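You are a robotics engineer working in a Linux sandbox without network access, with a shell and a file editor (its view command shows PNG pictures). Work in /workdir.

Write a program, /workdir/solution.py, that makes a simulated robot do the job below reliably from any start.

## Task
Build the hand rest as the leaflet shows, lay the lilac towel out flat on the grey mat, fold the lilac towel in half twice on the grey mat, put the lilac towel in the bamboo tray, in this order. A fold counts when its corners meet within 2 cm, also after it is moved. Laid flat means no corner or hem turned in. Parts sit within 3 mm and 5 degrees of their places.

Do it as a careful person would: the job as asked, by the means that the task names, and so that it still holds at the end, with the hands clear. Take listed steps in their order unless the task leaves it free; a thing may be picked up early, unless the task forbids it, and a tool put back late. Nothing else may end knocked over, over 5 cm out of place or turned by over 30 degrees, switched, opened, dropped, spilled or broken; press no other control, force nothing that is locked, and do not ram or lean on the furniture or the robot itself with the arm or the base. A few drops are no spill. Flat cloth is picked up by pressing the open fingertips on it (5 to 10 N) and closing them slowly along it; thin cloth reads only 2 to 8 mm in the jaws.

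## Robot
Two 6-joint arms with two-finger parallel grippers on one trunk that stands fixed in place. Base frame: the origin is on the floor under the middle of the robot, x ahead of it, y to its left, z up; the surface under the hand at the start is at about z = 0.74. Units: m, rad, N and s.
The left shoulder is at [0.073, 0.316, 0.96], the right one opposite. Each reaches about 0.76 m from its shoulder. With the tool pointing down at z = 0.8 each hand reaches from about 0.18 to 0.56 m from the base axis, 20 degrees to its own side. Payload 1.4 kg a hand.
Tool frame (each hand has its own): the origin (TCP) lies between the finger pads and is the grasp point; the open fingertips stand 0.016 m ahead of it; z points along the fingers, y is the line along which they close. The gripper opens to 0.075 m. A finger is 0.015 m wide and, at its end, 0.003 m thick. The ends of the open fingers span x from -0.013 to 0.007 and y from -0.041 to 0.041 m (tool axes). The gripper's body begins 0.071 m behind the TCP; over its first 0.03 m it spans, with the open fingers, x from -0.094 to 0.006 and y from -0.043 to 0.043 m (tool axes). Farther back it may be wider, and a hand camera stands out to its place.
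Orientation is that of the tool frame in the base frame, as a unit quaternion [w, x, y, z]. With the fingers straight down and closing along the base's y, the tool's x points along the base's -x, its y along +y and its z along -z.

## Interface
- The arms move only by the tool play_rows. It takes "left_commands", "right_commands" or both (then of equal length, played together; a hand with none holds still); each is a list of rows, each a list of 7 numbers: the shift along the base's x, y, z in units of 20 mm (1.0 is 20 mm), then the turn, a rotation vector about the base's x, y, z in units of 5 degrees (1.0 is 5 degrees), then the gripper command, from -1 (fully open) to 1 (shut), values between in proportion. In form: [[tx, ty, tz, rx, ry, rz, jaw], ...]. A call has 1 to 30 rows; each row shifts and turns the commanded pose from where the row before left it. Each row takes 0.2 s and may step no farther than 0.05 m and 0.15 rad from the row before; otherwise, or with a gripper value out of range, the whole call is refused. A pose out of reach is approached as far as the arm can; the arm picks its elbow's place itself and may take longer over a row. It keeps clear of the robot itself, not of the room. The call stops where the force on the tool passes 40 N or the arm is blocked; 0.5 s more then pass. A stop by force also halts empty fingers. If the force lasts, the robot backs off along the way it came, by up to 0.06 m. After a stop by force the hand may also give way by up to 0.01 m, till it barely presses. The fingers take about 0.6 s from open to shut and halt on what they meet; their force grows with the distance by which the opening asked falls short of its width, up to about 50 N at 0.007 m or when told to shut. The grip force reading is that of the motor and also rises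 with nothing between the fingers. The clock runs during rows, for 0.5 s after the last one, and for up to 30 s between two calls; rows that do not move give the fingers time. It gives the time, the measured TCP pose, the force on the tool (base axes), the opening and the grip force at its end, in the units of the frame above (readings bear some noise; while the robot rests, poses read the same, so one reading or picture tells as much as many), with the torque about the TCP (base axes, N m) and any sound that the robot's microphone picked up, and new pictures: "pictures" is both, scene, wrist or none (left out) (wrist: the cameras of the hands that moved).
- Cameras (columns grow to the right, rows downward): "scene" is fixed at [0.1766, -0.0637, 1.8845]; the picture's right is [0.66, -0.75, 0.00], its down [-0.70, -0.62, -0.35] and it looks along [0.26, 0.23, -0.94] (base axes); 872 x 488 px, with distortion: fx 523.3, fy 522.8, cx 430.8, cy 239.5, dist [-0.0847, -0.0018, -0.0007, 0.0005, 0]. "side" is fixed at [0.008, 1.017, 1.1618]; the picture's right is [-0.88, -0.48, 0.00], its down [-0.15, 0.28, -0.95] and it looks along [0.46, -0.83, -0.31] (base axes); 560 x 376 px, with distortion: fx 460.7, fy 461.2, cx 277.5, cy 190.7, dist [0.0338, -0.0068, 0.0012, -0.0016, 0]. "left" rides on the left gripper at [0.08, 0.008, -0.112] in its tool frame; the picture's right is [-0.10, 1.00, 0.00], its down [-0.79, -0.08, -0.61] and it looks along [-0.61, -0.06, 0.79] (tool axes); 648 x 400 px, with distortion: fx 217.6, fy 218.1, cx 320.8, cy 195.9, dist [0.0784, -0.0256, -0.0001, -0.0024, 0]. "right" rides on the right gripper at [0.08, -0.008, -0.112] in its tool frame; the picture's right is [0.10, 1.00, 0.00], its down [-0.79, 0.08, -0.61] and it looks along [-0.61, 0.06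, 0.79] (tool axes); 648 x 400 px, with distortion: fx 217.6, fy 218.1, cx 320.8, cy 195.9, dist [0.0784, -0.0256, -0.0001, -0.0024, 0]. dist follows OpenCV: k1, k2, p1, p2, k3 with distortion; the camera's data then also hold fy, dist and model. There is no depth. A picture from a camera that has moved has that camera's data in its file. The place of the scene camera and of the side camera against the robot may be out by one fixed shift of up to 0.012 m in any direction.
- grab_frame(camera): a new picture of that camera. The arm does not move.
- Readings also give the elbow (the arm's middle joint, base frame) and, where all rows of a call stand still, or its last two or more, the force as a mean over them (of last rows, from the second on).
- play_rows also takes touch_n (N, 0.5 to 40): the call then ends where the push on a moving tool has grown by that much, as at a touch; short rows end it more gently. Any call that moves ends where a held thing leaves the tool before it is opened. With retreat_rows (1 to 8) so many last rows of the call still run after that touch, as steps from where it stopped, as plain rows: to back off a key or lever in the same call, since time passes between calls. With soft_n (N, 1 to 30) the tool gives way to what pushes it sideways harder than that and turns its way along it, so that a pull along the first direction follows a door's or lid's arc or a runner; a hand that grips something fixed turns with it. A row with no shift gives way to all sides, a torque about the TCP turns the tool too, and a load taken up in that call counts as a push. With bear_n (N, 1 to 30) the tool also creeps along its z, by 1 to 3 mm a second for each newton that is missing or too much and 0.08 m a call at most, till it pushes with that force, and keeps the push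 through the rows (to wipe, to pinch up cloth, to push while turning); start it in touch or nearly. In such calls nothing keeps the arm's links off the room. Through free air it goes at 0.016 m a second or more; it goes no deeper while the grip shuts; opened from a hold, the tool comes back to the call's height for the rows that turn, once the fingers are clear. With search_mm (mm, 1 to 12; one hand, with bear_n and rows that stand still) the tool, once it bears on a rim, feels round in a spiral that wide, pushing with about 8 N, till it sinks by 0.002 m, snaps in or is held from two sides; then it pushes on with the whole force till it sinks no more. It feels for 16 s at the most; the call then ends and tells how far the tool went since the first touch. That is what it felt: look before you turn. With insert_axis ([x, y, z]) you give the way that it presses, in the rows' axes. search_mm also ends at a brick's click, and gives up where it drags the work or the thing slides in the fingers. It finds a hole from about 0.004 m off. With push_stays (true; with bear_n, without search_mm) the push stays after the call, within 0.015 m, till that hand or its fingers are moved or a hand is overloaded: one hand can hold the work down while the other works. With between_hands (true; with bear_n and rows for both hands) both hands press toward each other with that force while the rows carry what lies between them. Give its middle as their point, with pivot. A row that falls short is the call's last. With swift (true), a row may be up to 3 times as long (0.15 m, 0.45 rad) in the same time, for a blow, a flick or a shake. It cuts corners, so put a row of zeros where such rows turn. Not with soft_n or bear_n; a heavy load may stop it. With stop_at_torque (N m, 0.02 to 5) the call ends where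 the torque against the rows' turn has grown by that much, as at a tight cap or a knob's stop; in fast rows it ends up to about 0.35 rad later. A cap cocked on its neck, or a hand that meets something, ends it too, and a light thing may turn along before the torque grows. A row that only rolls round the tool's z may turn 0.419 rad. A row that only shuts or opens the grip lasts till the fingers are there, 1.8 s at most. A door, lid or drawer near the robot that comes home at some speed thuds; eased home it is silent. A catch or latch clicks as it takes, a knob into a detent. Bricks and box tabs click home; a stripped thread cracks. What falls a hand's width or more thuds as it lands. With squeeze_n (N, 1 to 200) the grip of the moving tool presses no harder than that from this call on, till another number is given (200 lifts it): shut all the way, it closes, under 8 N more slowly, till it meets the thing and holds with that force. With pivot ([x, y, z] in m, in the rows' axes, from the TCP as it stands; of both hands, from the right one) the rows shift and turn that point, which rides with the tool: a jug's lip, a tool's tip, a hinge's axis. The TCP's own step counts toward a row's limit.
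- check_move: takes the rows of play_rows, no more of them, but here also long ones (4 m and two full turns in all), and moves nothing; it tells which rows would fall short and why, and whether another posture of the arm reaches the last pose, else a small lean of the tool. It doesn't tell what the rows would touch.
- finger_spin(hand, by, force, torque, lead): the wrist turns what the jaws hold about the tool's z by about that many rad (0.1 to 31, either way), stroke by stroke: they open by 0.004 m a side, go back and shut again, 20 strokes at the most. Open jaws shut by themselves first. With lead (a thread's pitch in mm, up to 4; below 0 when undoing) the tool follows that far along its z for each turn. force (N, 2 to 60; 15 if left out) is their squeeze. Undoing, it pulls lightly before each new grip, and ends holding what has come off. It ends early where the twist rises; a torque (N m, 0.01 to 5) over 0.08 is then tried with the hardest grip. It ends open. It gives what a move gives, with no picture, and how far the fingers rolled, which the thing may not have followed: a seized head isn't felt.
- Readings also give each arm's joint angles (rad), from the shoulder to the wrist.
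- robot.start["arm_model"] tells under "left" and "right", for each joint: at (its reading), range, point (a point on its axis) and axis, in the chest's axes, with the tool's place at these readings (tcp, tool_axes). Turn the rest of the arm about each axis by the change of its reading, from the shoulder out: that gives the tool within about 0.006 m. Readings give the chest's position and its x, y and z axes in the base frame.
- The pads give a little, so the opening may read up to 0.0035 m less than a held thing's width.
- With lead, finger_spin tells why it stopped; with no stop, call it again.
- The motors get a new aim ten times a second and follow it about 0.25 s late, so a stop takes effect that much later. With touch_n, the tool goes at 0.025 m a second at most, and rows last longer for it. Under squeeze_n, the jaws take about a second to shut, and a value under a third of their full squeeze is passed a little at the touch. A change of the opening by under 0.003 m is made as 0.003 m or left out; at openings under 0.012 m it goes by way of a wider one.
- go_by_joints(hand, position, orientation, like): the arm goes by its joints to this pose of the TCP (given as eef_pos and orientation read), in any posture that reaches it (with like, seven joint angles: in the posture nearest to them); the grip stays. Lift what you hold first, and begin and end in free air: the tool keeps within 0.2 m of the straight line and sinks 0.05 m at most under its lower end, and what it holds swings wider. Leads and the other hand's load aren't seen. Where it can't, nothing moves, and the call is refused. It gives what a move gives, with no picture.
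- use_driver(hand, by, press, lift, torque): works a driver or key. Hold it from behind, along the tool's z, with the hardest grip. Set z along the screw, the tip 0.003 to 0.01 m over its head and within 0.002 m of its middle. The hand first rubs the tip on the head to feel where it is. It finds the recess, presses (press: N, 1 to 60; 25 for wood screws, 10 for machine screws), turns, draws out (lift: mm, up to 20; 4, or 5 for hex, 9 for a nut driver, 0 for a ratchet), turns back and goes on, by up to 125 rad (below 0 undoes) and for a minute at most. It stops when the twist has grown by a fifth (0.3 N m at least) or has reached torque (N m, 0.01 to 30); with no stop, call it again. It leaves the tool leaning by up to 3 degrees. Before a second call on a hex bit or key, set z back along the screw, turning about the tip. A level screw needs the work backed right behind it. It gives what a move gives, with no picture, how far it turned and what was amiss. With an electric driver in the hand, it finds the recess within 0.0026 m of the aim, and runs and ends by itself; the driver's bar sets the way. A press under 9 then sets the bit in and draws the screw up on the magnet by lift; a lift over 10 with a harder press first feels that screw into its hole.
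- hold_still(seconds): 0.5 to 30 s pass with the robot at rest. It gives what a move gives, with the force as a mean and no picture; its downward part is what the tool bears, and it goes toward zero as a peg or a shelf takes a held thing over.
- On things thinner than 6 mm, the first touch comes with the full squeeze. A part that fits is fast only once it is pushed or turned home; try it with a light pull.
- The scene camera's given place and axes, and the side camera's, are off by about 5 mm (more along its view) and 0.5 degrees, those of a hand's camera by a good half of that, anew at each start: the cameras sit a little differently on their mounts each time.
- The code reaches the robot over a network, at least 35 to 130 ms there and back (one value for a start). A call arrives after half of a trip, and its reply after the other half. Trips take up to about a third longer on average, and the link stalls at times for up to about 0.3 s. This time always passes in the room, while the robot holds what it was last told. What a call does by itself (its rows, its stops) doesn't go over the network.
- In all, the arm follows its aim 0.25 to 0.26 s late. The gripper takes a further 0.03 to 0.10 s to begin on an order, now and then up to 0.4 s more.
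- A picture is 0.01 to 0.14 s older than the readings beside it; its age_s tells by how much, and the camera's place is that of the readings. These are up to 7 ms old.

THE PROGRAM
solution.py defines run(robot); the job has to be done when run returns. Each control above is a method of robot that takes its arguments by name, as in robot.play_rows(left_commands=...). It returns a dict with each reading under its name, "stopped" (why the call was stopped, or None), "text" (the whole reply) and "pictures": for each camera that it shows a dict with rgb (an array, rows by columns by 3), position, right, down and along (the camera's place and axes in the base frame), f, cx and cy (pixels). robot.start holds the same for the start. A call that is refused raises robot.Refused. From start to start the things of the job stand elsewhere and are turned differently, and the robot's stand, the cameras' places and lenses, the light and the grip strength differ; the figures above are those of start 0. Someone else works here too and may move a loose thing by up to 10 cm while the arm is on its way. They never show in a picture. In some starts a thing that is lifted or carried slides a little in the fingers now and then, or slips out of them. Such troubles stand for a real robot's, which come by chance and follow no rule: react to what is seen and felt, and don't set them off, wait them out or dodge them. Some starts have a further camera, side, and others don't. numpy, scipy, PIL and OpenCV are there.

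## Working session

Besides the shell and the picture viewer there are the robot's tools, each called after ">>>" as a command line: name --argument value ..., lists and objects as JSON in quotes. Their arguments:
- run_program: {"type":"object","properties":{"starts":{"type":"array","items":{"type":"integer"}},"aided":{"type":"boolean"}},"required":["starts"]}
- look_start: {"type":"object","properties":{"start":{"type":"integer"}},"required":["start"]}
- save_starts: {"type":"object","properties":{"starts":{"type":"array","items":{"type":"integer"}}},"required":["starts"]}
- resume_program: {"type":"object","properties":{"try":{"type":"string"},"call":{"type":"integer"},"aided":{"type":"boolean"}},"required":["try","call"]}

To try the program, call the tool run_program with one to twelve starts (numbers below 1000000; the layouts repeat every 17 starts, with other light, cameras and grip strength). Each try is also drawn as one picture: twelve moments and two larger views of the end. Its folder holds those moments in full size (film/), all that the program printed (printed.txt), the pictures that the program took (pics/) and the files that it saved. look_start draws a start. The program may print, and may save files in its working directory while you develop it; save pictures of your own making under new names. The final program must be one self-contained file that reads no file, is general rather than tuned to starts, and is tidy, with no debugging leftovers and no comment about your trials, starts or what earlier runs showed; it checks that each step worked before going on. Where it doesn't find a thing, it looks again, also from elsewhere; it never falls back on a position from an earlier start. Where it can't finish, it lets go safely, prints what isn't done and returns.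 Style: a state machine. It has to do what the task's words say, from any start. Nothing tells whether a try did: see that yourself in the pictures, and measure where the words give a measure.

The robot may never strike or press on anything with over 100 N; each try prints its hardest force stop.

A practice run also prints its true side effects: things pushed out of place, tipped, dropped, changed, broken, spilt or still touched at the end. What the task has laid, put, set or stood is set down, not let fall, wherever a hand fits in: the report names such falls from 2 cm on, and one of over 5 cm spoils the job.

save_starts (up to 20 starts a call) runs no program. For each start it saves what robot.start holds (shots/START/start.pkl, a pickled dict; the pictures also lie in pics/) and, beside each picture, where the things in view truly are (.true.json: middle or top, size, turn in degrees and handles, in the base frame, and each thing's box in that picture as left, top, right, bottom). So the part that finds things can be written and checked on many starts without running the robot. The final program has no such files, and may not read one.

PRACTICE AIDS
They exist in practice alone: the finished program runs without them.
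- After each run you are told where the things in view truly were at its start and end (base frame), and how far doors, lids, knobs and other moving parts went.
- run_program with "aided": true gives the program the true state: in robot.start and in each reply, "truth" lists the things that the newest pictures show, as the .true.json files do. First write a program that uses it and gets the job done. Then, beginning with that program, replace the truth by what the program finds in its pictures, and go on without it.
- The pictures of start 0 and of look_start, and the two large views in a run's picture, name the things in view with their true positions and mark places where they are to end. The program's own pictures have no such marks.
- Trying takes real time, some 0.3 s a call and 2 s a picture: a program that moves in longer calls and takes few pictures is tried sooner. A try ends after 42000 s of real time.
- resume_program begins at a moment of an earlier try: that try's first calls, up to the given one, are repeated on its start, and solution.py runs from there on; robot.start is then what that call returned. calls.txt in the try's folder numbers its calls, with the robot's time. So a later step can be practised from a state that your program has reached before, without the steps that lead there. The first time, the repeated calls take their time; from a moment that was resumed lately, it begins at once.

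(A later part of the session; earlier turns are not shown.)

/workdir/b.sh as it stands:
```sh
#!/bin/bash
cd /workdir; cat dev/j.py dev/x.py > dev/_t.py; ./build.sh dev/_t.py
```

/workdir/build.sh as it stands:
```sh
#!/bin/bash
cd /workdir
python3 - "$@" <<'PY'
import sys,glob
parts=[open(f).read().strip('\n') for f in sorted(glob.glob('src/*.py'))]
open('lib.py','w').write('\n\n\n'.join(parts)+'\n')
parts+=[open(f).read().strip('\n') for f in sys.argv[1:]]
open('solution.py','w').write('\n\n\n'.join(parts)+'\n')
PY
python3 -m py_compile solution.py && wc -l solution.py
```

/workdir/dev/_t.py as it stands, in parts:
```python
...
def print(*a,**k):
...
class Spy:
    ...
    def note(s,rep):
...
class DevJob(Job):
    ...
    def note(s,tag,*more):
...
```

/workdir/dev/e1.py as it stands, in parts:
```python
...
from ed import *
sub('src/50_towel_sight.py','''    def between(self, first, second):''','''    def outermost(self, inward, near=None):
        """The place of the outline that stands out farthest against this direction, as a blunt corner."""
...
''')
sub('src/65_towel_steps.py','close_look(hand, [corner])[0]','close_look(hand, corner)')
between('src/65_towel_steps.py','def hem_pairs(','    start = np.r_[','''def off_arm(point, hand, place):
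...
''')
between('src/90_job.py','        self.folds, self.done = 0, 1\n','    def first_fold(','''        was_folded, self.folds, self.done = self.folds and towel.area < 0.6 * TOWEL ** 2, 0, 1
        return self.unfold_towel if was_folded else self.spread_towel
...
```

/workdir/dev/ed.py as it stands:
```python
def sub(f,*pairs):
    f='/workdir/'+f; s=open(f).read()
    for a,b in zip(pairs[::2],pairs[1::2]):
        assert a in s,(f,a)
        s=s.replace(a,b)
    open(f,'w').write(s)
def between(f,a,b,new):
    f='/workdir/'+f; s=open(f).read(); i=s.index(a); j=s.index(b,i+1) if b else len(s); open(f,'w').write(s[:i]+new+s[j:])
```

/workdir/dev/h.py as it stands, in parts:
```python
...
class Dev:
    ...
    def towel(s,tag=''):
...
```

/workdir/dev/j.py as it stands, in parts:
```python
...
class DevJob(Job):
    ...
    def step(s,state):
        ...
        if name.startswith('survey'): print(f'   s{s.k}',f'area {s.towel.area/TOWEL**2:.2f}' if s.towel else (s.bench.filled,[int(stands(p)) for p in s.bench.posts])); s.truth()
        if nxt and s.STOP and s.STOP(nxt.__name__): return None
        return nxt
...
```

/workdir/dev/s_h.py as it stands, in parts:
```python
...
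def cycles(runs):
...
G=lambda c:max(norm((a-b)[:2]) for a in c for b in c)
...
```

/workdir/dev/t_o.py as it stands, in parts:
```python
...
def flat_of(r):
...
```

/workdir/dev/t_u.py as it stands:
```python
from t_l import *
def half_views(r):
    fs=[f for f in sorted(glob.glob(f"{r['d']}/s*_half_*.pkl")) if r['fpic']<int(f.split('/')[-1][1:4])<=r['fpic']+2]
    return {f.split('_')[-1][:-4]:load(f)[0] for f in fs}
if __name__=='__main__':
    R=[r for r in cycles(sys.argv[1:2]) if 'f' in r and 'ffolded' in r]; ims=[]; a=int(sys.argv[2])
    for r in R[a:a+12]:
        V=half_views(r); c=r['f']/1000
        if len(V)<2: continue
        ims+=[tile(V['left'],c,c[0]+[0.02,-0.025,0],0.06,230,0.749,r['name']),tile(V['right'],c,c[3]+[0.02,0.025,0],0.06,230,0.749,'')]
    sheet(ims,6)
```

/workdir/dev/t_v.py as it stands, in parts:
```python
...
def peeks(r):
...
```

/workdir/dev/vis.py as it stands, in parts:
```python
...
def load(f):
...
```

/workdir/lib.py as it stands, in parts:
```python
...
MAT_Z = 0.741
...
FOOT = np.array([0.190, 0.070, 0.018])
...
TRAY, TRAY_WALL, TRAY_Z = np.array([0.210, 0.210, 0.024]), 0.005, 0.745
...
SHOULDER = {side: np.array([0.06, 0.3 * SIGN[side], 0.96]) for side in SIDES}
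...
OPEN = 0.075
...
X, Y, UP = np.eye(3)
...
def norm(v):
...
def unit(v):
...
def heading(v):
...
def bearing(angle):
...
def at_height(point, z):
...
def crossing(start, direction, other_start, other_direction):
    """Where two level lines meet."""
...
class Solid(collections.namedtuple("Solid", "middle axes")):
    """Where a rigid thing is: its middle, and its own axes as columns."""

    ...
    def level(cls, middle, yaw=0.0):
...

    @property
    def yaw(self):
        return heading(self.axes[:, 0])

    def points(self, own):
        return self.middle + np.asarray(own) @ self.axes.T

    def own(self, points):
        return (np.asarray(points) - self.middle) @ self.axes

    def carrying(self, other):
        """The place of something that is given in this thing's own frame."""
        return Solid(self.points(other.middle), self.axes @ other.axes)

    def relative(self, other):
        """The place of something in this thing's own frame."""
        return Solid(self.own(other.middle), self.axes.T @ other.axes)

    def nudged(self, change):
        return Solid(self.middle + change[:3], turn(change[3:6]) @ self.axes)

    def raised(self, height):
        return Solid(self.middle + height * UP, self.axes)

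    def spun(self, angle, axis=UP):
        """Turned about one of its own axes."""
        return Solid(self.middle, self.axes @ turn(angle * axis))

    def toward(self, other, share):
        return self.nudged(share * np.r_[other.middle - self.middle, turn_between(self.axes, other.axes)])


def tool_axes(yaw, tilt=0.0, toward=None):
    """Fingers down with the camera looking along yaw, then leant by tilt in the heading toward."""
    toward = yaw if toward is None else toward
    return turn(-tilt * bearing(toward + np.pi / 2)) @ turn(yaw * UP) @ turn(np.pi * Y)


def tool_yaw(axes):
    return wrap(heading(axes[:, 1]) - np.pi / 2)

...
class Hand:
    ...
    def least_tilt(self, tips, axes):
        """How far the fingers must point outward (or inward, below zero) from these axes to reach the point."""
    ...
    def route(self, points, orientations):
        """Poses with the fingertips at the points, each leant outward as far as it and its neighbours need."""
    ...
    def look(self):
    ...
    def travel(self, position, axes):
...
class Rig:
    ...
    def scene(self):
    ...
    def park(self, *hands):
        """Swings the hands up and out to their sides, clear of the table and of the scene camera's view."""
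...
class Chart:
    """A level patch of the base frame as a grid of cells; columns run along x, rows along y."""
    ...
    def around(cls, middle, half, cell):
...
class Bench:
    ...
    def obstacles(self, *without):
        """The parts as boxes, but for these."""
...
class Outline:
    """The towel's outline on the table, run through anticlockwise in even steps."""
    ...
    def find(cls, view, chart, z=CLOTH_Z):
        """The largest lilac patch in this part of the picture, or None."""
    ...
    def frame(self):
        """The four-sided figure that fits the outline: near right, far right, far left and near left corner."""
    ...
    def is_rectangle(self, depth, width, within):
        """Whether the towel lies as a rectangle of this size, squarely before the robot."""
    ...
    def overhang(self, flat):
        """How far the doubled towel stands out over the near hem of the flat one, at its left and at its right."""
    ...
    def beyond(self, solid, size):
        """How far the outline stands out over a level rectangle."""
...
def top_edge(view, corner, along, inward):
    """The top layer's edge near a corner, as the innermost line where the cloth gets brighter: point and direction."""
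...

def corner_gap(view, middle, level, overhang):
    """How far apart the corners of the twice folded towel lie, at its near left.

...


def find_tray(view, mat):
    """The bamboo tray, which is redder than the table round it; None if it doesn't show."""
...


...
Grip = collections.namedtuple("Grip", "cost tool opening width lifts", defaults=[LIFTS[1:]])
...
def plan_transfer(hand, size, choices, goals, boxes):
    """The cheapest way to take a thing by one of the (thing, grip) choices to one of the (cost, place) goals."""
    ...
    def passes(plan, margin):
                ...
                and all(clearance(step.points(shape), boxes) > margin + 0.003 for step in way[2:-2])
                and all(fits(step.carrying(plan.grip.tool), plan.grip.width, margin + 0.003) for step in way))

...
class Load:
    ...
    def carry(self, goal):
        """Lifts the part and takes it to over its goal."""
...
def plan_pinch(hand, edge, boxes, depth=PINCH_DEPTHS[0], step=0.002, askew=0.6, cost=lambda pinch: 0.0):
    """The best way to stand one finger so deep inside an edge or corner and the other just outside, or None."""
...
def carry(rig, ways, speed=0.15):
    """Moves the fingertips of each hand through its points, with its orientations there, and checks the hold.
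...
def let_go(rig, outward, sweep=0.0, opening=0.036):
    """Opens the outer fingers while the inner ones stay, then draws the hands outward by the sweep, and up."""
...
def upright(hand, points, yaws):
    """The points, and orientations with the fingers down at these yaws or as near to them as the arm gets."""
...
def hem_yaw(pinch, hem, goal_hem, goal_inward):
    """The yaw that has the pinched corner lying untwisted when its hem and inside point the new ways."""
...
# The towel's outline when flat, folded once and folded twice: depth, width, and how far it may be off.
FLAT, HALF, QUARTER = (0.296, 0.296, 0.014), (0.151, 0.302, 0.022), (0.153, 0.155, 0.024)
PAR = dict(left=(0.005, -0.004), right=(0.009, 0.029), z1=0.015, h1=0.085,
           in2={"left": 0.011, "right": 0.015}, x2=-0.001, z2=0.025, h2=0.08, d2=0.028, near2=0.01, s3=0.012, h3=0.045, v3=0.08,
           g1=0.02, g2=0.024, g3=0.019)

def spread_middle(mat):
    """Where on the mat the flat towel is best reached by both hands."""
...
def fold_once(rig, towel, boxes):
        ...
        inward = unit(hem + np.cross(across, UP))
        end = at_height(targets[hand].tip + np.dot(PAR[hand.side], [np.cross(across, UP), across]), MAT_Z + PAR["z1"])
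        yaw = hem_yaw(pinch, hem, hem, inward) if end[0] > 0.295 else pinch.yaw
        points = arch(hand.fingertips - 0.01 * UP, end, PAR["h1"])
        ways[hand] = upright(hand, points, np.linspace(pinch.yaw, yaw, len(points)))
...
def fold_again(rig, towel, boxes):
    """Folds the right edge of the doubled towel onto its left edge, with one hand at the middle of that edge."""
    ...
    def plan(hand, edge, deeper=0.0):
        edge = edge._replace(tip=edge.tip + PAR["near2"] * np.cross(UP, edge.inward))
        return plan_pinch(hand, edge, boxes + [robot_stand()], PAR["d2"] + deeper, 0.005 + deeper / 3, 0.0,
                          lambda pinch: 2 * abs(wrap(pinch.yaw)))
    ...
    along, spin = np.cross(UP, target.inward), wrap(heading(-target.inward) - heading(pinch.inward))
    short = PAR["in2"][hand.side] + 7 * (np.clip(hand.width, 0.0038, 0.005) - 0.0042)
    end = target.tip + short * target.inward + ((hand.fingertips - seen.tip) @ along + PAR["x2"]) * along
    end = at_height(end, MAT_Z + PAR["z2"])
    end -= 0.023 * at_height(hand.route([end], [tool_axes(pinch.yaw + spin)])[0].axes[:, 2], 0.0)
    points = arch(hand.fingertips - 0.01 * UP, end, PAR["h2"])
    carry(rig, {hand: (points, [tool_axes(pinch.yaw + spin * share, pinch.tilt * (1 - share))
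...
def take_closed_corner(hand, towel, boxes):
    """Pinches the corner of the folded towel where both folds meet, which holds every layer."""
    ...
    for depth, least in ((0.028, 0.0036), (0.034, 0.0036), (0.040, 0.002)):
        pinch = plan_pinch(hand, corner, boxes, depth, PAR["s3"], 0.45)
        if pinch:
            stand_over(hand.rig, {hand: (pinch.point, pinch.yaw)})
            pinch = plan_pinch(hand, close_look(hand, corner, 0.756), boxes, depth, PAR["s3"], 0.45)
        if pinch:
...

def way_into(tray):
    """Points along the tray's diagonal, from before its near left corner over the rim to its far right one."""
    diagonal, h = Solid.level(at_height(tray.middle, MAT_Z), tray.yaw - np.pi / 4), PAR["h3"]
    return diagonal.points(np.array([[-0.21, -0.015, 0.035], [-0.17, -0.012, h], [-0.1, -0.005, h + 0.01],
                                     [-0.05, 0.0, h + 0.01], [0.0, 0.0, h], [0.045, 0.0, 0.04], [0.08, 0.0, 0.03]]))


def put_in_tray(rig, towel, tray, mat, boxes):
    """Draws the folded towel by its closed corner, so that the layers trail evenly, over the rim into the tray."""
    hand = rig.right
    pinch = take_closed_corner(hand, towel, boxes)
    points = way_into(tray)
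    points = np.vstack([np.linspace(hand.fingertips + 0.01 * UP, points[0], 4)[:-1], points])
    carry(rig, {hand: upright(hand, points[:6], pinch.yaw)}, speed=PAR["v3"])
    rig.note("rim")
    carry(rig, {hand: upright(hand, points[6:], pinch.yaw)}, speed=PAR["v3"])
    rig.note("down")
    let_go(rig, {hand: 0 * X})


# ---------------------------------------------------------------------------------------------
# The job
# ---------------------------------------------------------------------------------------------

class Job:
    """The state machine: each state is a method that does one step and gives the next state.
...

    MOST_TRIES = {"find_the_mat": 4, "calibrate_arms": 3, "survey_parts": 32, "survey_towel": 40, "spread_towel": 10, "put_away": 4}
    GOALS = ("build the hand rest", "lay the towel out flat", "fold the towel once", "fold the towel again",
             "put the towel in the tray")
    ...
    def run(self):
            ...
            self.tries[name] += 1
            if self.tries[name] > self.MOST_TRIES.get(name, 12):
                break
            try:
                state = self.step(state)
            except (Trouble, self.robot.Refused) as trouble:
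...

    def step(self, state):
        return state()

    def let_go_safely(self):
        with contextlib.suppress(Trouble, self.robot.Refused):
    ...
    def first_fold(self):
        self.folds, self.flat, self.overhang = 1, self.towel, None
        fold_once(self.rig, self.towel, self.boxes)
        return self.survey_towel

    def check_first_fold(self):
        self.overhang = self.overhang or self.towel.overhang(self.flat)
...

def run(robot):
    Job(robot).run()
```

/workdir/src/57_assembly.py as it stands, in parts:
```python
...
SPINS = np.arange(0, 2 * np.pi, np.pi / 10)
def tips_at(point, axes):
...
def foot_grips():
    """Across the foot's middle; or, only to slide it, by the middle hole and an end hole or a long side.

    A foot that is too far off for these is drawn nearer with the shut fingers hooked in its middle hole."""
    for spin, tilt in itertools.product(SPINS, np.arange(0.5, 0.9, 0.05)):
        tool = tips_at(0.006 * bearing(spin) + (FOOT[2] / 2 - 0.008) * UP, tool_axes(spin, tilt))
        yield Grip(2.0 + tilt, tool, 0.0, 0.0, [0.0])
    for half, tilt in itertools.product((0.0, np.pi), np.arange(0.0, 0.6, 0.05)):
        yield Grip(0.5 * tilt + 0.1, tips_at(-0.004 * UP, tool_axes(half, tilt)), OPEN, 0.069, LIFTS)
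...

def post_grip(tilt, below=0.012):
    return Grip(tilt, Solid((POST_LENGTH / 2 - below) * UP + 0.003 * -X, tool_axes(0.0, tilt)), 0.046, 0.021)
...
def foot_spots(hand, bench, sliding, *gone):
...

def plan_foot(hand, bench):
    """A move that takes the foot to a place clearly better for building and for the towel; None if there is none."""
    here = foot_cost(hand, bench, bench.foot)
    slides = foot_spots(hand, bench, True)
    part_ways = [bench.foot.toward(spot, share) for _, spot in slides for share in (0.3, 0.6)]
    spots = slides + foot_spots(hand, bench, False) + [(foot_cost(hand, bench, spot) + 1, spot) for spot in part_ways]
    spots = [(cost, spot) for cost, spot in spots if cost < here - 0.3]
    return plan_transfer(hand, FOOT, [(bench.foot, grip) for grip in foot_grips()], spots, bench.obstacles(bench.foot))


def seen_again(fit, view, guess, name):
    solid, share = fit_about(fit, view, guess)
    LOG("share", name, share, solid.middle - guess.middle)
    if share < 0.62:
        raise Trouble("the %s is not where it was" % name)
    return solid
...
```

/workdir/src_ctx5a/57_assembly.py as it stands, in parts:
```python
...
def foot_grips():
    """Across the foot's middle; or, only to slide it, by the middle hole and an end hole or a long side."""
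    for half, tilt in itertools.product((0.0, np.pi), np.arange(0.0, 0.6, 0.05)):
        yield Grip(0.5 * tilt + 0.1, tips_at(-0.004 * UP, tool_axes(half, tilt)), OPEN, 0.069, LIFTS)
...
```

```bash
cd /workdir && python3 - <<'E'
import sys; sys.path.insert(0,'dev'); from ed import *
f='src/57_assembly.py'
sub(f,'''long side.

    A foot that is too far off for these is drawn nearer with the shut fingers hooked in its middle hole."""
    for spin, tilt in itertools.product(SPINS, np.arange(0.5, 0.9, 0.05)):
        tool = tips_at(0.006 * bearing(spin) + (FOOT[2] / 2 - 0.008) * UP, tool_axes(spin, tilt))
        yield Grip(2.0 + tilt, tool, 0.0, 0.0, [0.0])
''','''long side."""
''','''def post_grip(''','''def foot_hooks():
    """The shut fingers hooked into the middle hole, to draw a far foot nearer without turning it."""
    for spin, tilt in itertools.product(SPINS, np.arange(0.3, 0.9, 0.05)):
        tool = tips_at(0.006 * bearing(spin) + (FOOT[2] / 2 - 0.008) * UP, tool_axes(spin, tilt))
        yield Grip(tilt, tool, 0.0, 0.0, [0.0])


def post_grip(''')
between(f,'def plan_foot(','def seen_again(','''def plan_foot(hand, bench):
    """A move that takes the foot to a place clearly better for building and for the towel; None if there is none."""
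    foot, spots = bench.foot, foot_spots(hand, bench, True) + foot_spots(hand, bench, False)
    nearer = [Solid(foot.toward(spot, share).middle, foot.axes) for _, spot in spots for share in (0.3, 0.5, 0.7)]

    def plan(grips, goals):
        goals = [(cost, goal) for cost, goal in goals if cost < foot_cost(hand, bench, foot) - 0.3]
        return plan_transfer(hand, FOOT, [(foot, grip) for grip in grips], goals, bench.obstacles(foot))

    is_far = norm((foot.middle - SHOULDER[hand.side])[:2]) > 0.52
    return (plan(foot_grips(), spots)
            or plan(foot_hooks(), [(foot_cost(hand, bench, spot), spot) for spot in nearer if is_far]))


''')
E
./build.sh; python3 dev/t_f.py | tail -2; grep -n "def between" -A8 dev/ed.py; grep -n "def plan_foot" -B3 -A18 src/57_assembly.py | tail -8
```

```text
2381 solution.py
0.45343613624572754
1.5474991057876588 0.6499999999999999 [0.51  0.497 0.749] 1.3747658354143633 0.0 0.11812874777179516
7:def between(f,a,b,new):
8-    f='/workdir/'+f; s=open(f).read(); i=s.index(a); j=s.index(b,i+1) if b else len(s); open(f,'w').write(s[:i]+new+s[j:])
102-            or plan(foot_hooks(), [(foot_cost(hand, bench, spot), spot) for spot in nearer if is_far]))
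103-
104-
105-def seen_again(fit, view, guess, name):
106-    solid, share = fit_about(fit, view, guess)
107-    LOG("share", name, share, solid.middle - guess.middle)
108-    if share < 0.62:
109-        raise Trouble("the %s is not where it was" % name)
```

```bash
cd /workdir && cat dev/s_h.py; python3 dev/s_h.py 081 | cut -c1-200; cat dev/t_v.py dev/t_p.py | head -60
```

```text
from vis import *
import re
# fold 1 T-B; fold 2: T-left, T-right, B-right against B-left: held, after, in the tray
def parse(l): return np.array([[int(x) for x in m.split()] for m in re.findall(r'\(([-\d ]+)\)',l)])
def cycles(runs):
    R=[]
    for d in sorted(sum((glob.glob(f'/workdir/runs/{a}_start*') for a in runs),[]),key=lambda d:(d.split('/')[-1][:3],int(d.split('start')[1]))):
        L=open(d+'/log.txt').read().split('\n'); r=None; last=None; act=None
        for i,l in enumerate(L):
            if l.startswith('== '):
                st=l.split()[1]
                if st=='first_fold':
                    c=last; m=c.mean(0); order=[int(np.argmax((c-m)[:,:2]@v)) for v in ([-1,1],[1,1],[1,-1],[-1,-1])]
                    r=dict(d=d,name=d.split('/')[-1].replace('start','')[1:],flat=c[order],call=int(l.split()[3]),v={},bad=''); R.append(r)
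                if st in('first_fold','second_fold','put_away'): act=st[0]
                elif st not in('survey_towel','recover') and not st.startswith('check'): act=None
            if not act: 
                if l.startswith('     T open'): last=parse(l)
                continue
            if re.match(r'\[\d+\] gap ',l): r[act+'est']=1000*float(l.split()[2])
            if l.startswith('     variant'): r['v']=eval(l[13:])
            if l and l[0] not in ' [=': r['bad']+=act+':'+l.split(': ')[-1][:30]+';'
            if l.startswith('     T open'):
                last=parse(l); h=L[i-1].split(); tag=h[1]
                if tag=='area': tag=''; r[act+'pic']=int(h[0][1:])
                elif 'w=' in h[-1]: r[act+tag+'w']=float(h[-1][2:]); r[act+tag+'p']=parse(L[i-1]); r[act+'hand']=h[3]; r[act+tag+'pic']=int(h[2][1:])
                r[act+tag]=last[order]; r[act+tag+'open']=float(l.split()[2])
    return R
G=lambda c:max(norm((a-b)[:2]) for a in c for b in c)
if __name__=='__main__':
    f=lambda v:'%3d%4d'%tuple(v[:2]); S=lambda c,ks=(1,2,3):','.join(f(c[k]-c[0]) for k in ks)
    for r in sorted(cycles(sys.argv[1:]),key=lambda r:os.environ.get('K') and str([r['v'].get(k) for k in os.environ['K'].split(',')]) or ''):
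        o=f"{r['name']:6s}"+' '.join(str(len(v) if isinstance(v,tuple) else v) for v in r['v'].values())
        if 'f' in r: c=r['f']; o+=f" L{f(c[1]-c[0])} R{f(c[2]-c[3])}"
        if 's' in r and 'sfolded' in r: o+=f" |{r['shand']} {r['spinchedw']} {S(r['s'])} G{G(r['s']):2.0f}/{r.get('sest',0):2.0f}"
        if 'p' in r and 'pdown' in r: o+=f" |{r['ppinchedw']} {S(r['p'])} G{G(r['p']):2.0f}/{r.get('pest',0):2.0f}"
        print(o,r['bad'])
81_59  L 58 -93 R287  49 f:the towel slipped out of the f;
81_59  L  0   6 R -4  19 |r 4.2   0   7,  0  14,  3  12 G14/17 |4.9   1  11, -1  14, -3   7 G14/12 s:a hand did not get over the to;
81_59  L 10  10 R -6  19 |r 4.2  11  14,  0  12, 11  16 G19/18 |8.4   7  17, -7  11, -5  11 G18/15 s:a hand did not get over the to;
81_59  L  1   3 R -6  19 |r 4.2  -4  12, -5  17,  3  17 G18/20 |6.8   0  14, -2  16, -1  11 G16/21 s:a hand did not get over the to;
81_60  L -3   4 R  0  15 |r 4.2  -4   5,-10   0, -3  -2 G10/13 |7.0   0   7, -7   5, -7  -2 G11/ 9 s:a hand did not get over the to;
81_60  L-27  -1 R -4  17 
81_60  L-36  -6 R -3  21 
81_60  L-31   4 R -3  13 
81_61  L-29   7 R-31  16 
81_61  L-30 -11 R -5  18 
81_61  L 11  -1 R  0  14 |r 4.3   5   0,  2   1,  4  -2 G 5/13 |4.6   5   3,  2   2, -6 -11 G18/14 s:a hand did not get over the to;
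81_61  L  1   3 R -4  20 |r 4.1   3   6, -7  -1,  0  -2 G12/16 |6.4   1   6, -6   4, -8  -9 G17/13 s:a hand did not get over the to;
81_64  L -1   7 R  2  23 |r 4.3  -1   7, -2   8,  0   1 G 8/15 |6.1   0   9, -1  11, -6  -4 G16/18 s:a hand did not get over the to;
81_64  L  3   4 R  1  17 |r 4.3   4   7, -4   3, -3   3 G 9/23 |6.8   5  10, -4  11, -7   3 G14/12 s:a hand did not get over the to;
81_64  L  2   1 R  7  17 s:a hand did not get over the to;
81_64  L -6   0 R-18  11 
81_66  L-17  13 R-13  12 
81_66  L  4   6 R-31  18 
81_66  L-14   3 R -9   8 |l 4.1 -14  -5, -8  22, -9  -4 G28/ 0 s:a hand did not get over the to;
81_66  L  0   4 R  2  10 |l 4.1  -1   3,  3  29, -5   6 G29/31 |6.0   2   0,  8  16, -6  -4 G24/24 s:a hand did not get over the to;p:the towel slipped out of the f;
81_67  L-10   9 R-20  13 |l 3.9  -9   9, -7  18, 13  17 G23/25 |6.7 -10  12,-11  21,  2  15 G24/22 s:a hand did not get over the to;
81_67  L  4  11 R -3   8 |l 4.2   5  12, -2  21,  6   8 G21/29 |7.0   6  14, -1  22,  1   5 G22/17 s:a hand did not get over the to;
81_67  L  4  11 R  0  22 |l 3.9   6   9, -2  17,  6   8 G17/23 |6.4   5   9, -5  18, -4   4 G19/19 s:a hand did not get over the to;
81_68  L-28  -1 R -6  20 
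81_68  L -3  10 R -7  19 |l 4.0  -1   7, -5  23,  4  11 G24/28 |5.0   2   5, -8  20, -5   6 G22/22 s:a hand did not get over the to;
81_68  L-30   2 R -1  15 
81_68  L-32   1 R -3  18 
81_69  L  3  32 R  5  21 |r 4.3  -2  35, -8  32,-11  29 G35/19 |4.8  25  18, 21  16,  9   8 G31/32 s:a hand did not get over the to;
81_69  L293 -10 R291  -9 f:the towel slipped out of the f;
81_69  L  2  10 R  0  16 |r 4.5   5  13, -2   5,  7  -4 G17/22 |5.0   5  13, -3   5, -5  -8 G23/24 s:a hand did not get over the to;
81_69  L  1  15 R -5  18 |r 4.6   4  19, -2  13,  2  13 G19/18 |4.1  11  20,  3  13,  5  11 G23/17 s:a hand did not get over the to;
81_70  L  1   8 R -2  22 |r 4.0   1   9, -6  13,  0   4 G14/26 |6.7   1   9, -6  12, -6  -2 G14/15 s:a hand did not get over the to;
81_70  L  4   5 R 14  19 |r 4.3   3   8, -2   2,-10   2 G14/18 |4.7   8  10,  4   6,-11   1 G21/24 s:a hand did not get over the to;
81_70  L  0  -1 R -3  14 |r 4.3  -5   5, -6   8, -2   4 G10/21 |4.5  -1   8, -3  11, -5   1 G11/16 s:a hand did not get over the to;
81_72  L-33  -3 R -3  22 
81_72  L  2   9 R -4  21 |r 3.8   2  10, -6   5,  2   6 G10/23 |6.3   2  13, -4  10, -2   4 G13/17 s:a hand did not get over the to;
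81_72  L-36   1 R -8  15 
81_72  L-25   2 R -6  15 
81_73  L-26   2 R  1  22 
81_73  L -4   0 R -2  18 |r 4.5  -5   1,  0   2,  3  -2 G 9/18 |4.4  -1   5,  5   7,  0  -8 G16/14 s:a hand did not get over the to;
81_73  L-29  -6 R  1  18 
81_73  L -1   2 R -3  20 s:a hand did not get over the to;
from t_l import *
def peeks(r):
    o={}
    for k in range(1,4):
        for f in glob.glob(f"{r['d']}/s{r['ppic']+k:03d}_*_right.pkl"):
            if f.split('_')[-2] in('top','obl','near'): o[f.split('_')[-2]]=load(f)[0]
    return o
def crop(v,c,half,W,tag):
    px=v.pixels(c); m=px.mean(0).round(); k=W/(2*half); M=np.array([[k,0,-k*(m[0]-half)],[0,k,-k*(m[1]-half)]])
    im=cv2.warpAffine(v.image[:,:,::-1],M,(W,W),flags=cv2.INTER_CUBIC).clip(0,255); g=np.log(0.45)/np.log(max(im.mean(),20)/255); im=(255*(im/255)**min(g,1)).astype(np.uint8)
    for j,q in enumerate(px): cv2.circle(im,tuple((M@np.r_[q,1]).round().astype(int).tolist()),2,[(0,255,0),(0,255,255),(255,255,0),(0,0,255)][j],1)
    cv2.putText(im,tag,(3,14),0,0.45,(0,255,0),1); return im
if __name__=='__main__':
    R=[r for r in cycles(sys.argv[1:2]) if 'p' in r and 'pdown' in r]; ims=[]; a=int(sys.argv[2])
    for r in R[a:a+8]:
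        V=peeks(r); c=r['p']/1000
        ims+=[crop(V[k],c,45,230,f"{r['name']} G{G(r['p']):.0f}") if k in V else np.zeros((230,230,3),np.uint8) for k in('top','obl','near')]
    sheet(ims,6)
from t_o import *
from t_u import half_views
from t_v import peeks
def feats(v,middle,level):
    outline=Outline.find(v,Chart.around(middle,0.14,0.001),level+0.011)
    nr,fr,fl,nl=outline.frame(); ahead,right=unit(fl-nl),unit(nr-nl)
    top=top_corner(v,at_height(nl+0.01*(ahead+right),level+0.023),ahead,right)
    ahead=unit(fr-nr+fl-nl); left=np.cross(UP,ahead)
    own=(outline.points-top)@np.array([ahead,left]).T; x,y=own.T
    ex=lambda m,a,f:f(a[m]) if m.any() else np.nan
    d=dict(nearL=ex(abs(y+0.015)<0.012,x,np.min),leftN=ex(abs(x-0.02)<0.012,y,np.max),farL=ex(abs(y+0.02)<0.012,x,np.max),rightN=ex(abs(x-0.025)<0.012,y,np.min),
        nearR=ex(abs(y+0.115)<0.012,x,np.min),farR=ex(abs(y+0.115)<0.012,x,np.max),leftF=ex(abs(x-0.115)<0.012,y,np.max),rightF=ex(abs(x-0.115)<0.012,y,np.min),
        diag=((y-x)/2**.5).max())
    near=own[(x<0.025)&(y>-0.025)]
    lower=np.array([near[np.argmin(near@[np.cos(a),-np.sin(a)])] for a in (0.25,np.pi/4,1.3)])
    return top,np.array([ahead,left]),{k:1000*a for k,a in d.items()},1000*lower
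if __name__=='__main__':
    D=[]
    for r in cycles(sys.argv[1:]):
        if not('p' in r and 'pdown' in r and 'sfolded' in r): continue
        c=r['p']/1000; top,ax,f,lower=feats(scene(r,'p'),c.mean(0)+[0.07,-0.07,0],TRAY_Z); F=r['f']; t=1000*(c-c[3])@ax.T
        flat,v,ch=flat_of(r); oh=1000*np.array(Outline.find(v,ch).overhang(flat)); s=r['s']/1000
        top2,ax2,f2,lower2=feats(scene(r,'s'),s.mean(0)+[0.07,-0.07,0],MAT_Z)
        D.append(dict(name=r['name'],hand=r['shand'],f=f,t=t,G=G(r['p']),toperr=1000*(top-c[3])@ax.T,lower=lower,oh=oh,L=(F[1]-F[0])[:2],R=(F[2]-F[3])[:2],
            f2=f2,lower2=lower2,t2=1000*(s-s[3])@ax2.T,b2=1000*(flat.frame()[3]-top2)@ax2.T,top2err=1000*(top2-s[3])@ax2.T,w=r['ppinchedw']))
    pickle.dump(D,open('/workdir/my/D.pkl','wb'))
```

```bash
cd /workdir && cat > dev/s_r.py <<'E'
from s_h import *
R=[r for r in cycles(sys.argv[1:]) if 's' in r and 'sfolded' in r and G(r['s'])<45]
for hand in 'rl':
    A=np.array([np.r_[(r['f'][2]-r['f'][3])[:2],(r['f'][1]-r['f'][0])[:2],(r['s'][2]-r['s'][3])[:2],(r['p'][2]-r['p'][3])[:2] if 'pdown' in r else [np.nan]*2,r['spinchedw']] for r in R if r['shand']==hand])
    print(hand,len(A))
    for lo,hi in((-20,5),(5,10),(10,14),(14,17),(17,20),(20,40)):
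        m=(A[:,1]>=lo)&(A[:,1]<hi)
        if m.any(): print('  Ry',lo,hi,m.sum(),np.nanmean(A[m],0).round(1),np.nanstd(A[m],0)[4:8].round(1))
E
python3 dev/s_r.py 076 077 078 079 080 081 2>/dev/null
```

```text
(no output)
```

```bash
cd /workdir && python3 dev/s_r.py 078 079 080 081 2>&1 | tail -20
```

```text
/workdir/dev/s_r.py:8: RuntimeWarning: Mean of empty slice
  if m.any(): print('  Ry',lo,hi,m.sum(),np.nanmean(A[m],0).round(1),np.nanstd(A[m],0)[4:8].round(1))
numpy/lib/_nanfunctions_impl.py:2015: RuntimeWarning: Degrees of freedom <= 0 for slice.
  var = nanvar(a, axis=axis, dtype=dtype, out=out, ddof=ddof,
r 62
  Ry -20 5 7 [-1.1  2.7  1.3  2.6 -0.9 16.1  5.6 18.4  4.2] [5.5 2.3 4.6 2.6]
  Ry 5 10 13 [-8.1  7.  -2.5  3.7 -8.4 12.3 -2.6 16.   4.2] [9.4 4.  9.2 5.1]
  Ry 10 14 10 [-2.7 11.4 -1.   6.7 -4.6 11.4  0.9 17.6  4.1] [6.  3.6 6.5 5.4]
  Ry 14 17 13 [-1.8 14.8  0.8  7.  -3.   5.5  2.8 11.3  4.3] [5.8 4.1 5.6 3.6]
  Ry 17 20 14 [-4.  18.2  0.2  7.  -5.1  1.6  0.4  7.   4.4] [5.2 4.2 4.9 5. ]
  Ry 20 40 5 [-0.6 21.4  1.2 11.8 -4.   3.8  3.4 11.2  4.1] [4.  3.7 4.9 3.5]
l 16
  Ry -20 5 1 [-24.    1.   -7.    1.  -20.   20.    nan   nan   3.9] [ 0.  0. nan nan]
  Ry 5 10 3 [-5.   8.3 -2.   8.   0.  19.  -2.  17.   4.3] [6.2 5.4 0.  0. ]
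  Ry 10 14 2 [-9.  11.5 -5.   6.5 -6.  12.   0.5 13.   4. ] [14.  11.  13.5  7. ]
  Ry 14 17 2 [-9.5 15.5  2.5  8.5 -5.5  9.5 -2.  13.   4. ] [4.5 0.5 0.  1. ]
  Ry 17 20 6 [-6.2 18.2 -2.3  9.7 -5.8 10.7  0.  12.7  4. ] [2.  4.  2.5 4.7]
  Ry 20 40 2 [ -3.   23.5   3.    8.  -10.5   8.   -2.5  13.    4.1] [2.5 1.  1.5 1. ]
```

```bash
cd /workdir && python3 dev/t_w.py 081 2>&1 | cut -c1-170
```

```text
81_59 14 14 true [ 3. -7.  4.  4.  2.  7.] lo [3. 2. 5. 6. 7. 7.] B [ 1. -5.] lf [3. 7.] w -3
81_59 18 20 true [  5. -11.  12.   6.  -2.   0.] lo [ 2. -2.  3. -1. 16.  5.] B [  4. -11.] lf [9. 4.] w -9
81_59 16 16 true [  0. -11.   1.   3.  -1.   5.] lo [ 1. -1.  3.  3.  4.  3.] B [ -2. -12.] lf [-2.  4.] w -16
81_60 11 13 true [7. 1. 8. 8. 1. 7.] lo [1. 0. 2. 4. 5. 6.] B [11.  6.] lf [3. 7.] w 6
81_61 18 15 true [ 6. 11. 10. 14.  8. 13.] lo [ 4.  3.  7.  8. 10. 10.] B [ 4. 10.] lf [-4. 10.] w 12
81_61 17 14 true [ 8.  9. 10. 15.  3. 13.] lo [ 2.  4.  5.  9.  9. 11.] B [6. 5.] lf [ 5. 12.] w 5
81_64 16 20 true [ 6.  4.  7. 13.  6. 15.] lo [ 6.  7.  9. 12. 14. 14.] B [3. 5.] lf [ 1. 13.] w 7
81_64 14 14 true [ 7. -3. 12.  7.  3.  8.] lo [ 4.  3.  6.  7. 10.  9.] B [ 2. -4.] lf [1. 7.] w 0
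81_66 24 30 true [ 5.  5.  7.  6.  9. 23.] lo [ 2. -4. 11. 18. 18. 22.] B [5. 5.] lf [35. 21.] w 9
81_67 24 12 true [ -2. -15. -12.  -3. -13.   6.] lo [ 1.  3.  2.  7.  7. 10.] B [3. 8.] lf [-4.  7.] w -7
81_67 22 20 true [-1. -5.  5.  9. -3. 17.] lo [-1.  8.  2. 13.  3. 14.] B [ 0. -6.] lf [ 0. 14.] w -2
81_67 19 13 true [ 4. -4.  9.  4.  1. 14.] lo [-0.  6.  2. 10.  5. 12.] B [ 8. 10.] lf [ 2. 12.] w -7
81_68 22 26 true [ 4. -7.  7. -2. -1. 14.] lo [ 0.  9.  2. 12.  5. 14.] B [23. 12.] lf [14. 16.] w -5
81_69 31 34 true [-8. -9. 15. 12. 11. 10.] lo [ -5. -13.  -4. -11.  20.  10.] B [ -5. -10.] lf [10.  7.] w -10
81_69 23 24 true [ 5.  8.  9. 21.  1. 13.] lo [-0.  8.  2. 13. 12. 21.] B [5. 9.] lf [ 8. 18.] w 11
81_69 23 23 true [ -3. -12.   5.  10.  -2.   2.] lo [ 0. -5.  6.  9.  8. 10.] B [ -1. -11.] lf [1. 9.] w -4
81_70 14 20 true [ 6.  1.  8. 10.  1. 14.] lo [ 2. 10.  5. 13.  6. 14.] B [14. 14.] lf [ 4. 12.] w 3
81_70 21 24 true [11.  0. 18. 11. 14.  7.] lo [ 6. -4.  7. -0. 21. 11.] B [13.  0.] lf [20. 10.] w 2
81_70 11 17 true [ 5. -1.  4.  7.  2. 10.] lo [ 6. -1. 10.  8. 13. 10.] B [9. 2.] lf [6. 6.] w -5
81_72 13 15 true [ 2. -4.  4.  9. -2.  6.] lo [-1. -2.  3.  5.  8.  8.] B [-1. -4.] lf [-1.  7.] w -6
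81_73 16 18 true [-0.  8. -1. 13.  4. 15.] lo [ 0.  6.  3. 11. 10. 14.] B [-2. 10.] lf [-5. 11.] w 8
[ 0.334  0.592  0.334 -0.912  1.189] [5.087 7.033 5.087 7.185 4.064] [4.11  1.861 4.11  0.834 3.417]
```

```bash
cd /workdir && python3 - <<'E'
import sys; sys.path.insert(0,'dev'); from ed import *
f='src/50_towel_sight.py'
between(f,'def corner_gap(','def find_tray(','''class OpenCorner:
    """The near left corner of the twice folded towel, where its own four corners lie on one another.

    The top layer is the brightest, and lower ones show where they stand out. Places are told from the top layer's
    corner, ahead and to the right."""

    def __init__(self, view, middle, level):
        self.level, self.outline = level, Outline.find(view, Chart.around(middle, 0.14, 0.001), level + 0.011)
        near_right, _, far_left, near_left = self.outline.frame()
        self.ahead, self.right = ahead, right = unit(far_left - near_left), unit(near_right - near_left)
        self.top = at_height(near_left + 0.01 * (ahead + right), level + 0.023)
        for _ in range(3):
            self.top = crossing(*top_edge(view, self.top, ahead, right), *top_edge(view, self.top, right, ahead))
        self.upper = np.array([[0.0, 0.0]] + [self.outermost(self.outline, angle) for angle in (0.25, np.pi / 4, 1.3)])

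    def own(self, outline):
        return (outline.points[outline.seen] - self.top) @ np.array([self.ahead, self.right]).T

    def outermost(self, outline, angle, reach=0.025):
        own = self.own(outline)
        return own[np.argmin(own @ bearing(angle)[:2] + np.maximum(own.max(1) - reach, 0.0) * 100)]

    def bottom_seen(self, view):
        """The bottom layer's corner in a picture from low down before it; None if it makes no step there."""
        chart = Chart.around(self.top + 0.012 * (self.ahead + self.right), 0.05, 0.0005)
        low, high = (Outline.find(view, chart, self.level + height) for height in (0.003, 0.012))
        if not all(outline and outline.seen.any() for outline in (low, high)):
            return None
        ahead, right = self.outermost(low, 0.3, 0.04) - [0.001, 0.003]
        step = right - self.outermost(high, 1.3, 0.04)[1]
        return [ahead, self.upper[-1, 1] + step] if step > 0.004 else None

    def bottom_reckoned(self, overhang):
        """The hidden bottom corner is drawn in as far as the other layers have taken up its length."""
        ahead, right = self.own(self.outline).T
        width = right[np.abs(ahead - 0.025) < 0.012].max(initial=0.0)
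        return [self.upper[1, 0] + max(0.003, overhang - 0.005), 1.6 * (width - 0.1405)]

    def gap(self, bottom):
        """The greatest distance between two of the corners."""
        corners = np.vstack([self.upper, bottom])
        LOG("corners", self.top, corners)
        return np.linalg.norm(corners - corners[:, None], axis=2).max()


''')
f='src/65_towel_steps.py'
between(f,'PAR = dict(','def spread_middle(','''
# Where the fingertips end the first fold, from the near corners: ahead and to the left. The right corner is laid a
# little inward, as the upper layer goes round the inside of the second fold and comes out the farther for it.
FOLD_ENDS = {"left": (0.003, -0.004), "right": (0.009, 0.026)}


''')
sub(f,'np.dot(PAR[hand.side], [np.cross(across, UP), across]), MAT_Z + PAR["z1"])','np.dot(FOLD_ENDS[hand.side], [np.cross(across, UP), across]), MAT_Z + 0.015)',
'''        yaw = hem_yaw(pinch, hem, hem, inward) if end[0] > 0.295 else pinch.yaw
''','''        turns = np.linspace(hem_yaw(pinch, hem, hem, inward), pinch.yaw, 12)
        has_room = hand is rig.left or end[0] > 0.295
        yaw = next((yaw for yaw in turns if has_room and abs(hand.least_tilt(end, tool_axes(yaw))) < 0.35), pinch.yaw)
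''',
'end, PAR["h1"])','end, 0.085)','PAR["near2"]','0.01','PAR["d2"]','0.028','PAR["in2"][hand.side]','0.016','+ PAR["x2"])','+ 0.003)','PAR["z2"]','0.025','PAR["h2"]','0.08',
'plan_pinch(hand, corner, boxes, depth, PAR["s3"], 0.45)','plan_pinch(hand, corner, boxes, depth, 0.012, 0.45)','0.756), boxes, depth, PAR["s3"], 0.45)','0.756), boxes, depth, 0.012, 0.45)')
between(f,'def way_into(',None,'''def way_into(tray):
    """Points along the tray's diagonal, from before its near left corner over the rim to its far right one."""
    diagonal = Solid.level(at_height(tray.middle, MAT_Z), tray.yaw - np.pi / 4)
    return diagonal.points(np.array([[-0.21, -0.015, 0.035], [-0.17, -0.012, 0.045], [-0.1, -0.005, 0.055],
                                     [-0.05, 0.0, 0.055], [0.0, 0.0, 0.045], [0.045, 0.0, 0.04], [0.08, 0.0, 0.03]]))


def put_in_tray(rig, towel, tray, boxes):
    """Draws the folded towel by its closed corner, so that the layers trail evenly, over the rim into the tray."""
    hand = rig.right
    pinch = take_closed_corner(hand, towel, boxes)
    points = way_into(tray)
    points = np.vstack([np.linspace(hand.fingertips + 0.01 * UP, points[0], 4)[:-1], points])
    for part in (points[:6], points[6:]):
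        carry(rig, {hand: upright(hand, part, pinch.yaw)}, speed=0.08)
    rig.note("down")
    let_go(rig, {hand: 0 * X})


def look_from_low(hand, corner):
    """A picture from the open hand just before a corner, leant back so that its camera sees under the layers."""
    hand.opening, yaw = OPEN, heading(corner.ahead) - 0.2
    hand.travel(*hand.route([at_height(corner.top - 0.035 * bearing(yaw), MAT_Z + 0.05)], [tool_axes(yaw, 0.45)])[0])
    return hand.look()
''')
E
./build.sh; cat > dev/t_x.py <<'E'
from t_v import *
import lib; lib.LOG=lambda *a:None
R=[r for r in cycles(sys.argv[1:]) if 'p' in r and 'pdown' in r]; E=[]
for r in R:
    V=peeks(r); c=r['p']/1000
    if 'near' not in V: continue
    v=scene(r,'p'); oc=OpenCorner(v,c.mean(0)+[0.07,-0.07,0],TRAY_Z); b=oc.bottom_seen(V['near'])
    flat,v1,ch=flat_of(r); oh=Outline.find(v1,ch).overhang(flat)[0]
    mat=load(glob.glob(f"{r['d']}/s{r['ppic']:03d}_*scene.pkl")[0])[2]; tray=find_tray(v,mat); own=tray.own(oc.outline.points)*1000
    print(r['name'],round(G(r['p'])),b and round(1000*oc.gap(b)),round(1000*oc.gap(oc.bottom_reckoned(oh))),'x',own[:,0].min().round(),own[:,0].max().round(),'y',own[:,1].min().round(),own[:,1].max().round(),'BL',(tray.own(c[0])*1000)[:2].round())
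E
python3 dev/t_x.py 081; grep -n "def flat_of" -A8 dev/t_*.py | head -12
```

```text
2414 solution.py
dev/t_o.py:2:def flat_of(r):
dev/t_o.py-3-    fs=sorted(glob.glob(f"{r['d']}/s*survey_towel_scene.pkl")); k=fs.index(glob.glob(f"{r['d']}/s{r['fpic']:03d}_*scene.pkl")[0])
dev/t_o.py-4-    v0,_,mat,_=load(fs[k-1]); ch=Chart(mat[:2]+[-0.32,-0.65],mat[:2]+[0.42,0.35],0.002)
dev/t_o.py-5-    return Outline.find(v0,ch),load(fs[k])[0],ch
dev/t_o.py-6-def top_corner(view,start,first,second):
dev/t_o.py-7-    top=start
dev/t_o.py-8-    for _ in range(3): top=crossing(*top_edge(view,top,first,second),*top_edge(view,top,second,first))
dev/t_o.py-9-    return top
dev/t_o.py-10-def miss(flat,v,half):Traceback (most recent call last):
  File "/workdir/dev/t_x.py", line 8, in <module>
    flat,v1,ch=flat_of(r); oh=Outline.find(v1,ch).overhang(flat)[0]
               ^^^^^^^
NameError: name 'flat_of' is not defined
```

```bash
cd /workdir && sed -i 's/^from t_v import \*/from t_v import *\nfrom t_o import flat_of, scene/' dev/t_x.py && python3 dev/t_x.py 081
```

```text
81_59 14 12 13 x -66.0 85.0 y -80.0 73.0 BL [-65.  61.]
81_59 18 18 16 x -72.0 82.0 y -80.0 74.0 BL [-67.  57.]
81_59 16 16 20 x -79.0 81.0 y -94.0 66.0 BL [-79.  44.]
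81_60 11 None 9 x -82.0 81.0 y -101.0 55.0 BL [-77.  35.]
81_61 18 None 14 x -72.0 80.0 y -79.0 70.0 BL [-70.  69.]
81_61 17 14 14 x -80.0 69.0 y -84.0 71.0 BL [-74.  65.]
81_64 16 18 18 x -68.0 88.0 y -87.0 70.0 BL [-67.  53.]
81_64 14 15 13 x -64.0 86.0 y -78.0 77.0 BL [-61.  62.]
81_66 24 28 28 x -70.0 92.0 y -79.0 96.0 BL [-54.  83.]
81_67 24 None 21 x -67.0 82.0 y -80.0 82.0 BL [-58.  52.]
81_67 22 20 17 x -73.0 75.0 y -77.0 82.0 BL [-70.  61.]
81_67 19 None 19 x -80.0 79.0 y -85.0 83.0 BL [-76.  53.]
81_68 22 None 22 x -95.0 71.0 y -94.0 72.0 BL [-87.  40.]
81_69 31 30 30 x -65.0 94.0 y -83.0 85.0 BL [-64.  68.]
81_69 23 23 23 x -69.0 82.0 y -75.0 81.0 BL [-65.  70.]
81_69 23 22 17 x -75.0 73.0 y -92.0 74.0 BL [-76.  55.]
81_70 14 15 15 x -86.0 74.0 y -95.0 69.0 BL [-82.  42.]
81_70 21 23 23 x -77.0 85.0 y -82.0 81.0 BL [-64.  73.]
81_70 11 16 16 x -77.0 77.0 y -95.0 63.0 BL [-74.  48.]
81_72 13 13 16 x -71.0 79.0 y -84.0 70.0 BL [-69.  56.]
81_73 16 14 14 x -68.0 81.0 y -81.0 74.0 BL [-69.  66.]
```

```bash
cd /workdir && python3 - <<'E'
import sys; sys.path.insert(0,'dev'); from ed import *
sub('src/65_towel_steps.py','[0.045, 0.0, 0.04], [0.08, 0.0, 0.03]]))','[0.045, 0.002, 0.04], [0.08, 0.004, 0.03]]))')
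f='src/90_job.py'
sub(f,'''    MOST_TRIES = {"find_the_mat": 4, "calibrate_arms": 3, "survey_parts": 32, "survey_towel": 40, "spread_towel": 10, "put_away": 4}
''','''    MOST_TRIES = collections.defaultdict(lambda: 14, find_the_mat=4, calibrate_arms=3, survey_parts=32,
                                         survey_towel=160, spread_towel=60, pull_towel=40, unfold_towel=30)
    MOST_FOLDINGS = 11
''','self.MOST_TRIES.get(name, 12)','self.MOST_TRIES[name]','state = self.step(state)','state = state()','''    def step(self, state):
        return state()

''','',
'''        self.folds, self.flat, self.overhang = 1, self.towel, None
''','''        self.folds, self.flat, self.overhang = 1, self.towel, None
''')
between(f,'    def check_first_fold(','def run(robot)','''    @property
    def may_fold_anew(self):
        return self.tries["first_fold"] < self.MOST_FOLDINGS

    def fold_anew(self):
        self.folds, self.done, self.tried_places = 0, 1, []
        return self.unfold_towel

    def check_first_fold(self):
        self.overhang = self.overhang or self.towel.overhang(self.flat)
        LOG("overhang", np.array(self.overhang))
        return self.fold_anew if max(self.overhang) > FOLD_GAP and self.may_fold_anew else self.second_fold

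    def second_fold(self):
        self.folds = 2
        fold_again(self.rig, self.towel, self.boxes)
        return self.survey_towel

    def check_second_fold(self):
        """Sorts out a fold that is plainly off; the close check follows in the tray, where a hand has room to look."""
        corner = OpenCorner(self.view, self.towel.middle, MAT_Z)
        gap = corner.gap(corner.bottom_reckoned(self.overhang[0]))
        LOG("gap", gap)
        return self.fold_anew if gap > FOLD_GAP + 0.008 and self.may_fold_anew else self.put_away

    def put_away(self):
        put_in_tray(self.rig, self.towel, self.tray, self.boxes)
        return self.survey_towel

    def check_tray(self):
        """Asks for a margin that covers the error of measuring, and for less of it as the tries run out."""
        if self.towel.beyond(self.tray, TRAY) < 0.0 and self.towel.is_rectangle(*QUARTER):
            corner = OpenCorner(self.view, self.towel.middle, TRAY_Z)
            bottom = corner.bottom_seen(look_from_low(self.rig.right, corner))
            self.rig.park()
            gap = corner.gap(bottom or corner.bottom_reckoned(self.overhang[0]))
            margin = (0.003 if bottom else 0.0045) * min(1.0, 2 - 2 * self.tries["first_fold"] / self.MOST_FOLDINGS)
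            LOG("gap", gap, margin, bottom is not None)
            if gap < FOLD_GAP - max(margin, 0.0):
                return None
        if self.may_fold_anew:
            return self.fold_anew
        print("Not done: the towel does not lie in the tray with its corners within 2 cm")
        return None


''')
sub('src/65_towel_steps.py','''(0.153, 0.155, 0.024)
''','''(0.153, 0.155, 0.024)
FOLD_GAP = 0.02
''')
open('build.sh','w').write('''#!/bin/bash
cd /workdir
python3 - "$@" <<'PY'
import sys,glob,re
parts=[open(f).read().strip('\\n') for f in sorted(glob.glob('src/*.py'))]
text='\\n\\n\\n'.join(parts)+'\\n'
open('lib.py','w').write(text+'def LOG(*a): pass\\n')
if sys.argv[1:]:
    text=text.replace('state = state()','state = self.step(state)')+'\\n\\n'+open(sys.argv[1]).read()
else:
    text=re.sub(r'(?m)^ *(LOG|(\\w+\\.)*rig\\.(note|log))\\(.*\\)\\n','',text)
open('solution.py','w').write(text)
PY
python3 -m py_compile solution.py && wc -l solution.py
''')
open('dev/x.py','w').write('''DevJob.KEEP=('check_tray',)
''')
E
./build.sh; grep -n "LOG\|\.note\|\.log(" solution.py | grep -v "np.log"; python3 -m pyflakes solution.py 2>&1 | head; awk 'length>120' solution.py | wc -l; ./b.sh
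```

```text
2391 solution.py
python3.13: No module named pyflakes
14
2530 solution.py
```

```bash
cd /workdir && python3 - <<'E'
import sys; sys.path.insert(0,'dev'); from ed import *
sub('src/90_job.py','''            corner = OpenCorner(self.view, self.towel.middle, TRAY_Z)
            bottom = corner.bottom_seen(look_from_low(self.rig.right, corner))
''','''            corner, bottom = OpenCorner(self.view, self.towel.middle, TRAY_Z), None
            with contextlib.suppress(Trouble):
                bottom = corner.bottom_seen(look_from_low(self.rig.right, corner))
''')
sub('dev/j.py',"""        if nxt and s.STOP""","""        if nxt is None: print('END',s.tries['first_fold'])
        if nxt and s.STOP""")
E
./b.sh
```

```text
2532 solution.py
```

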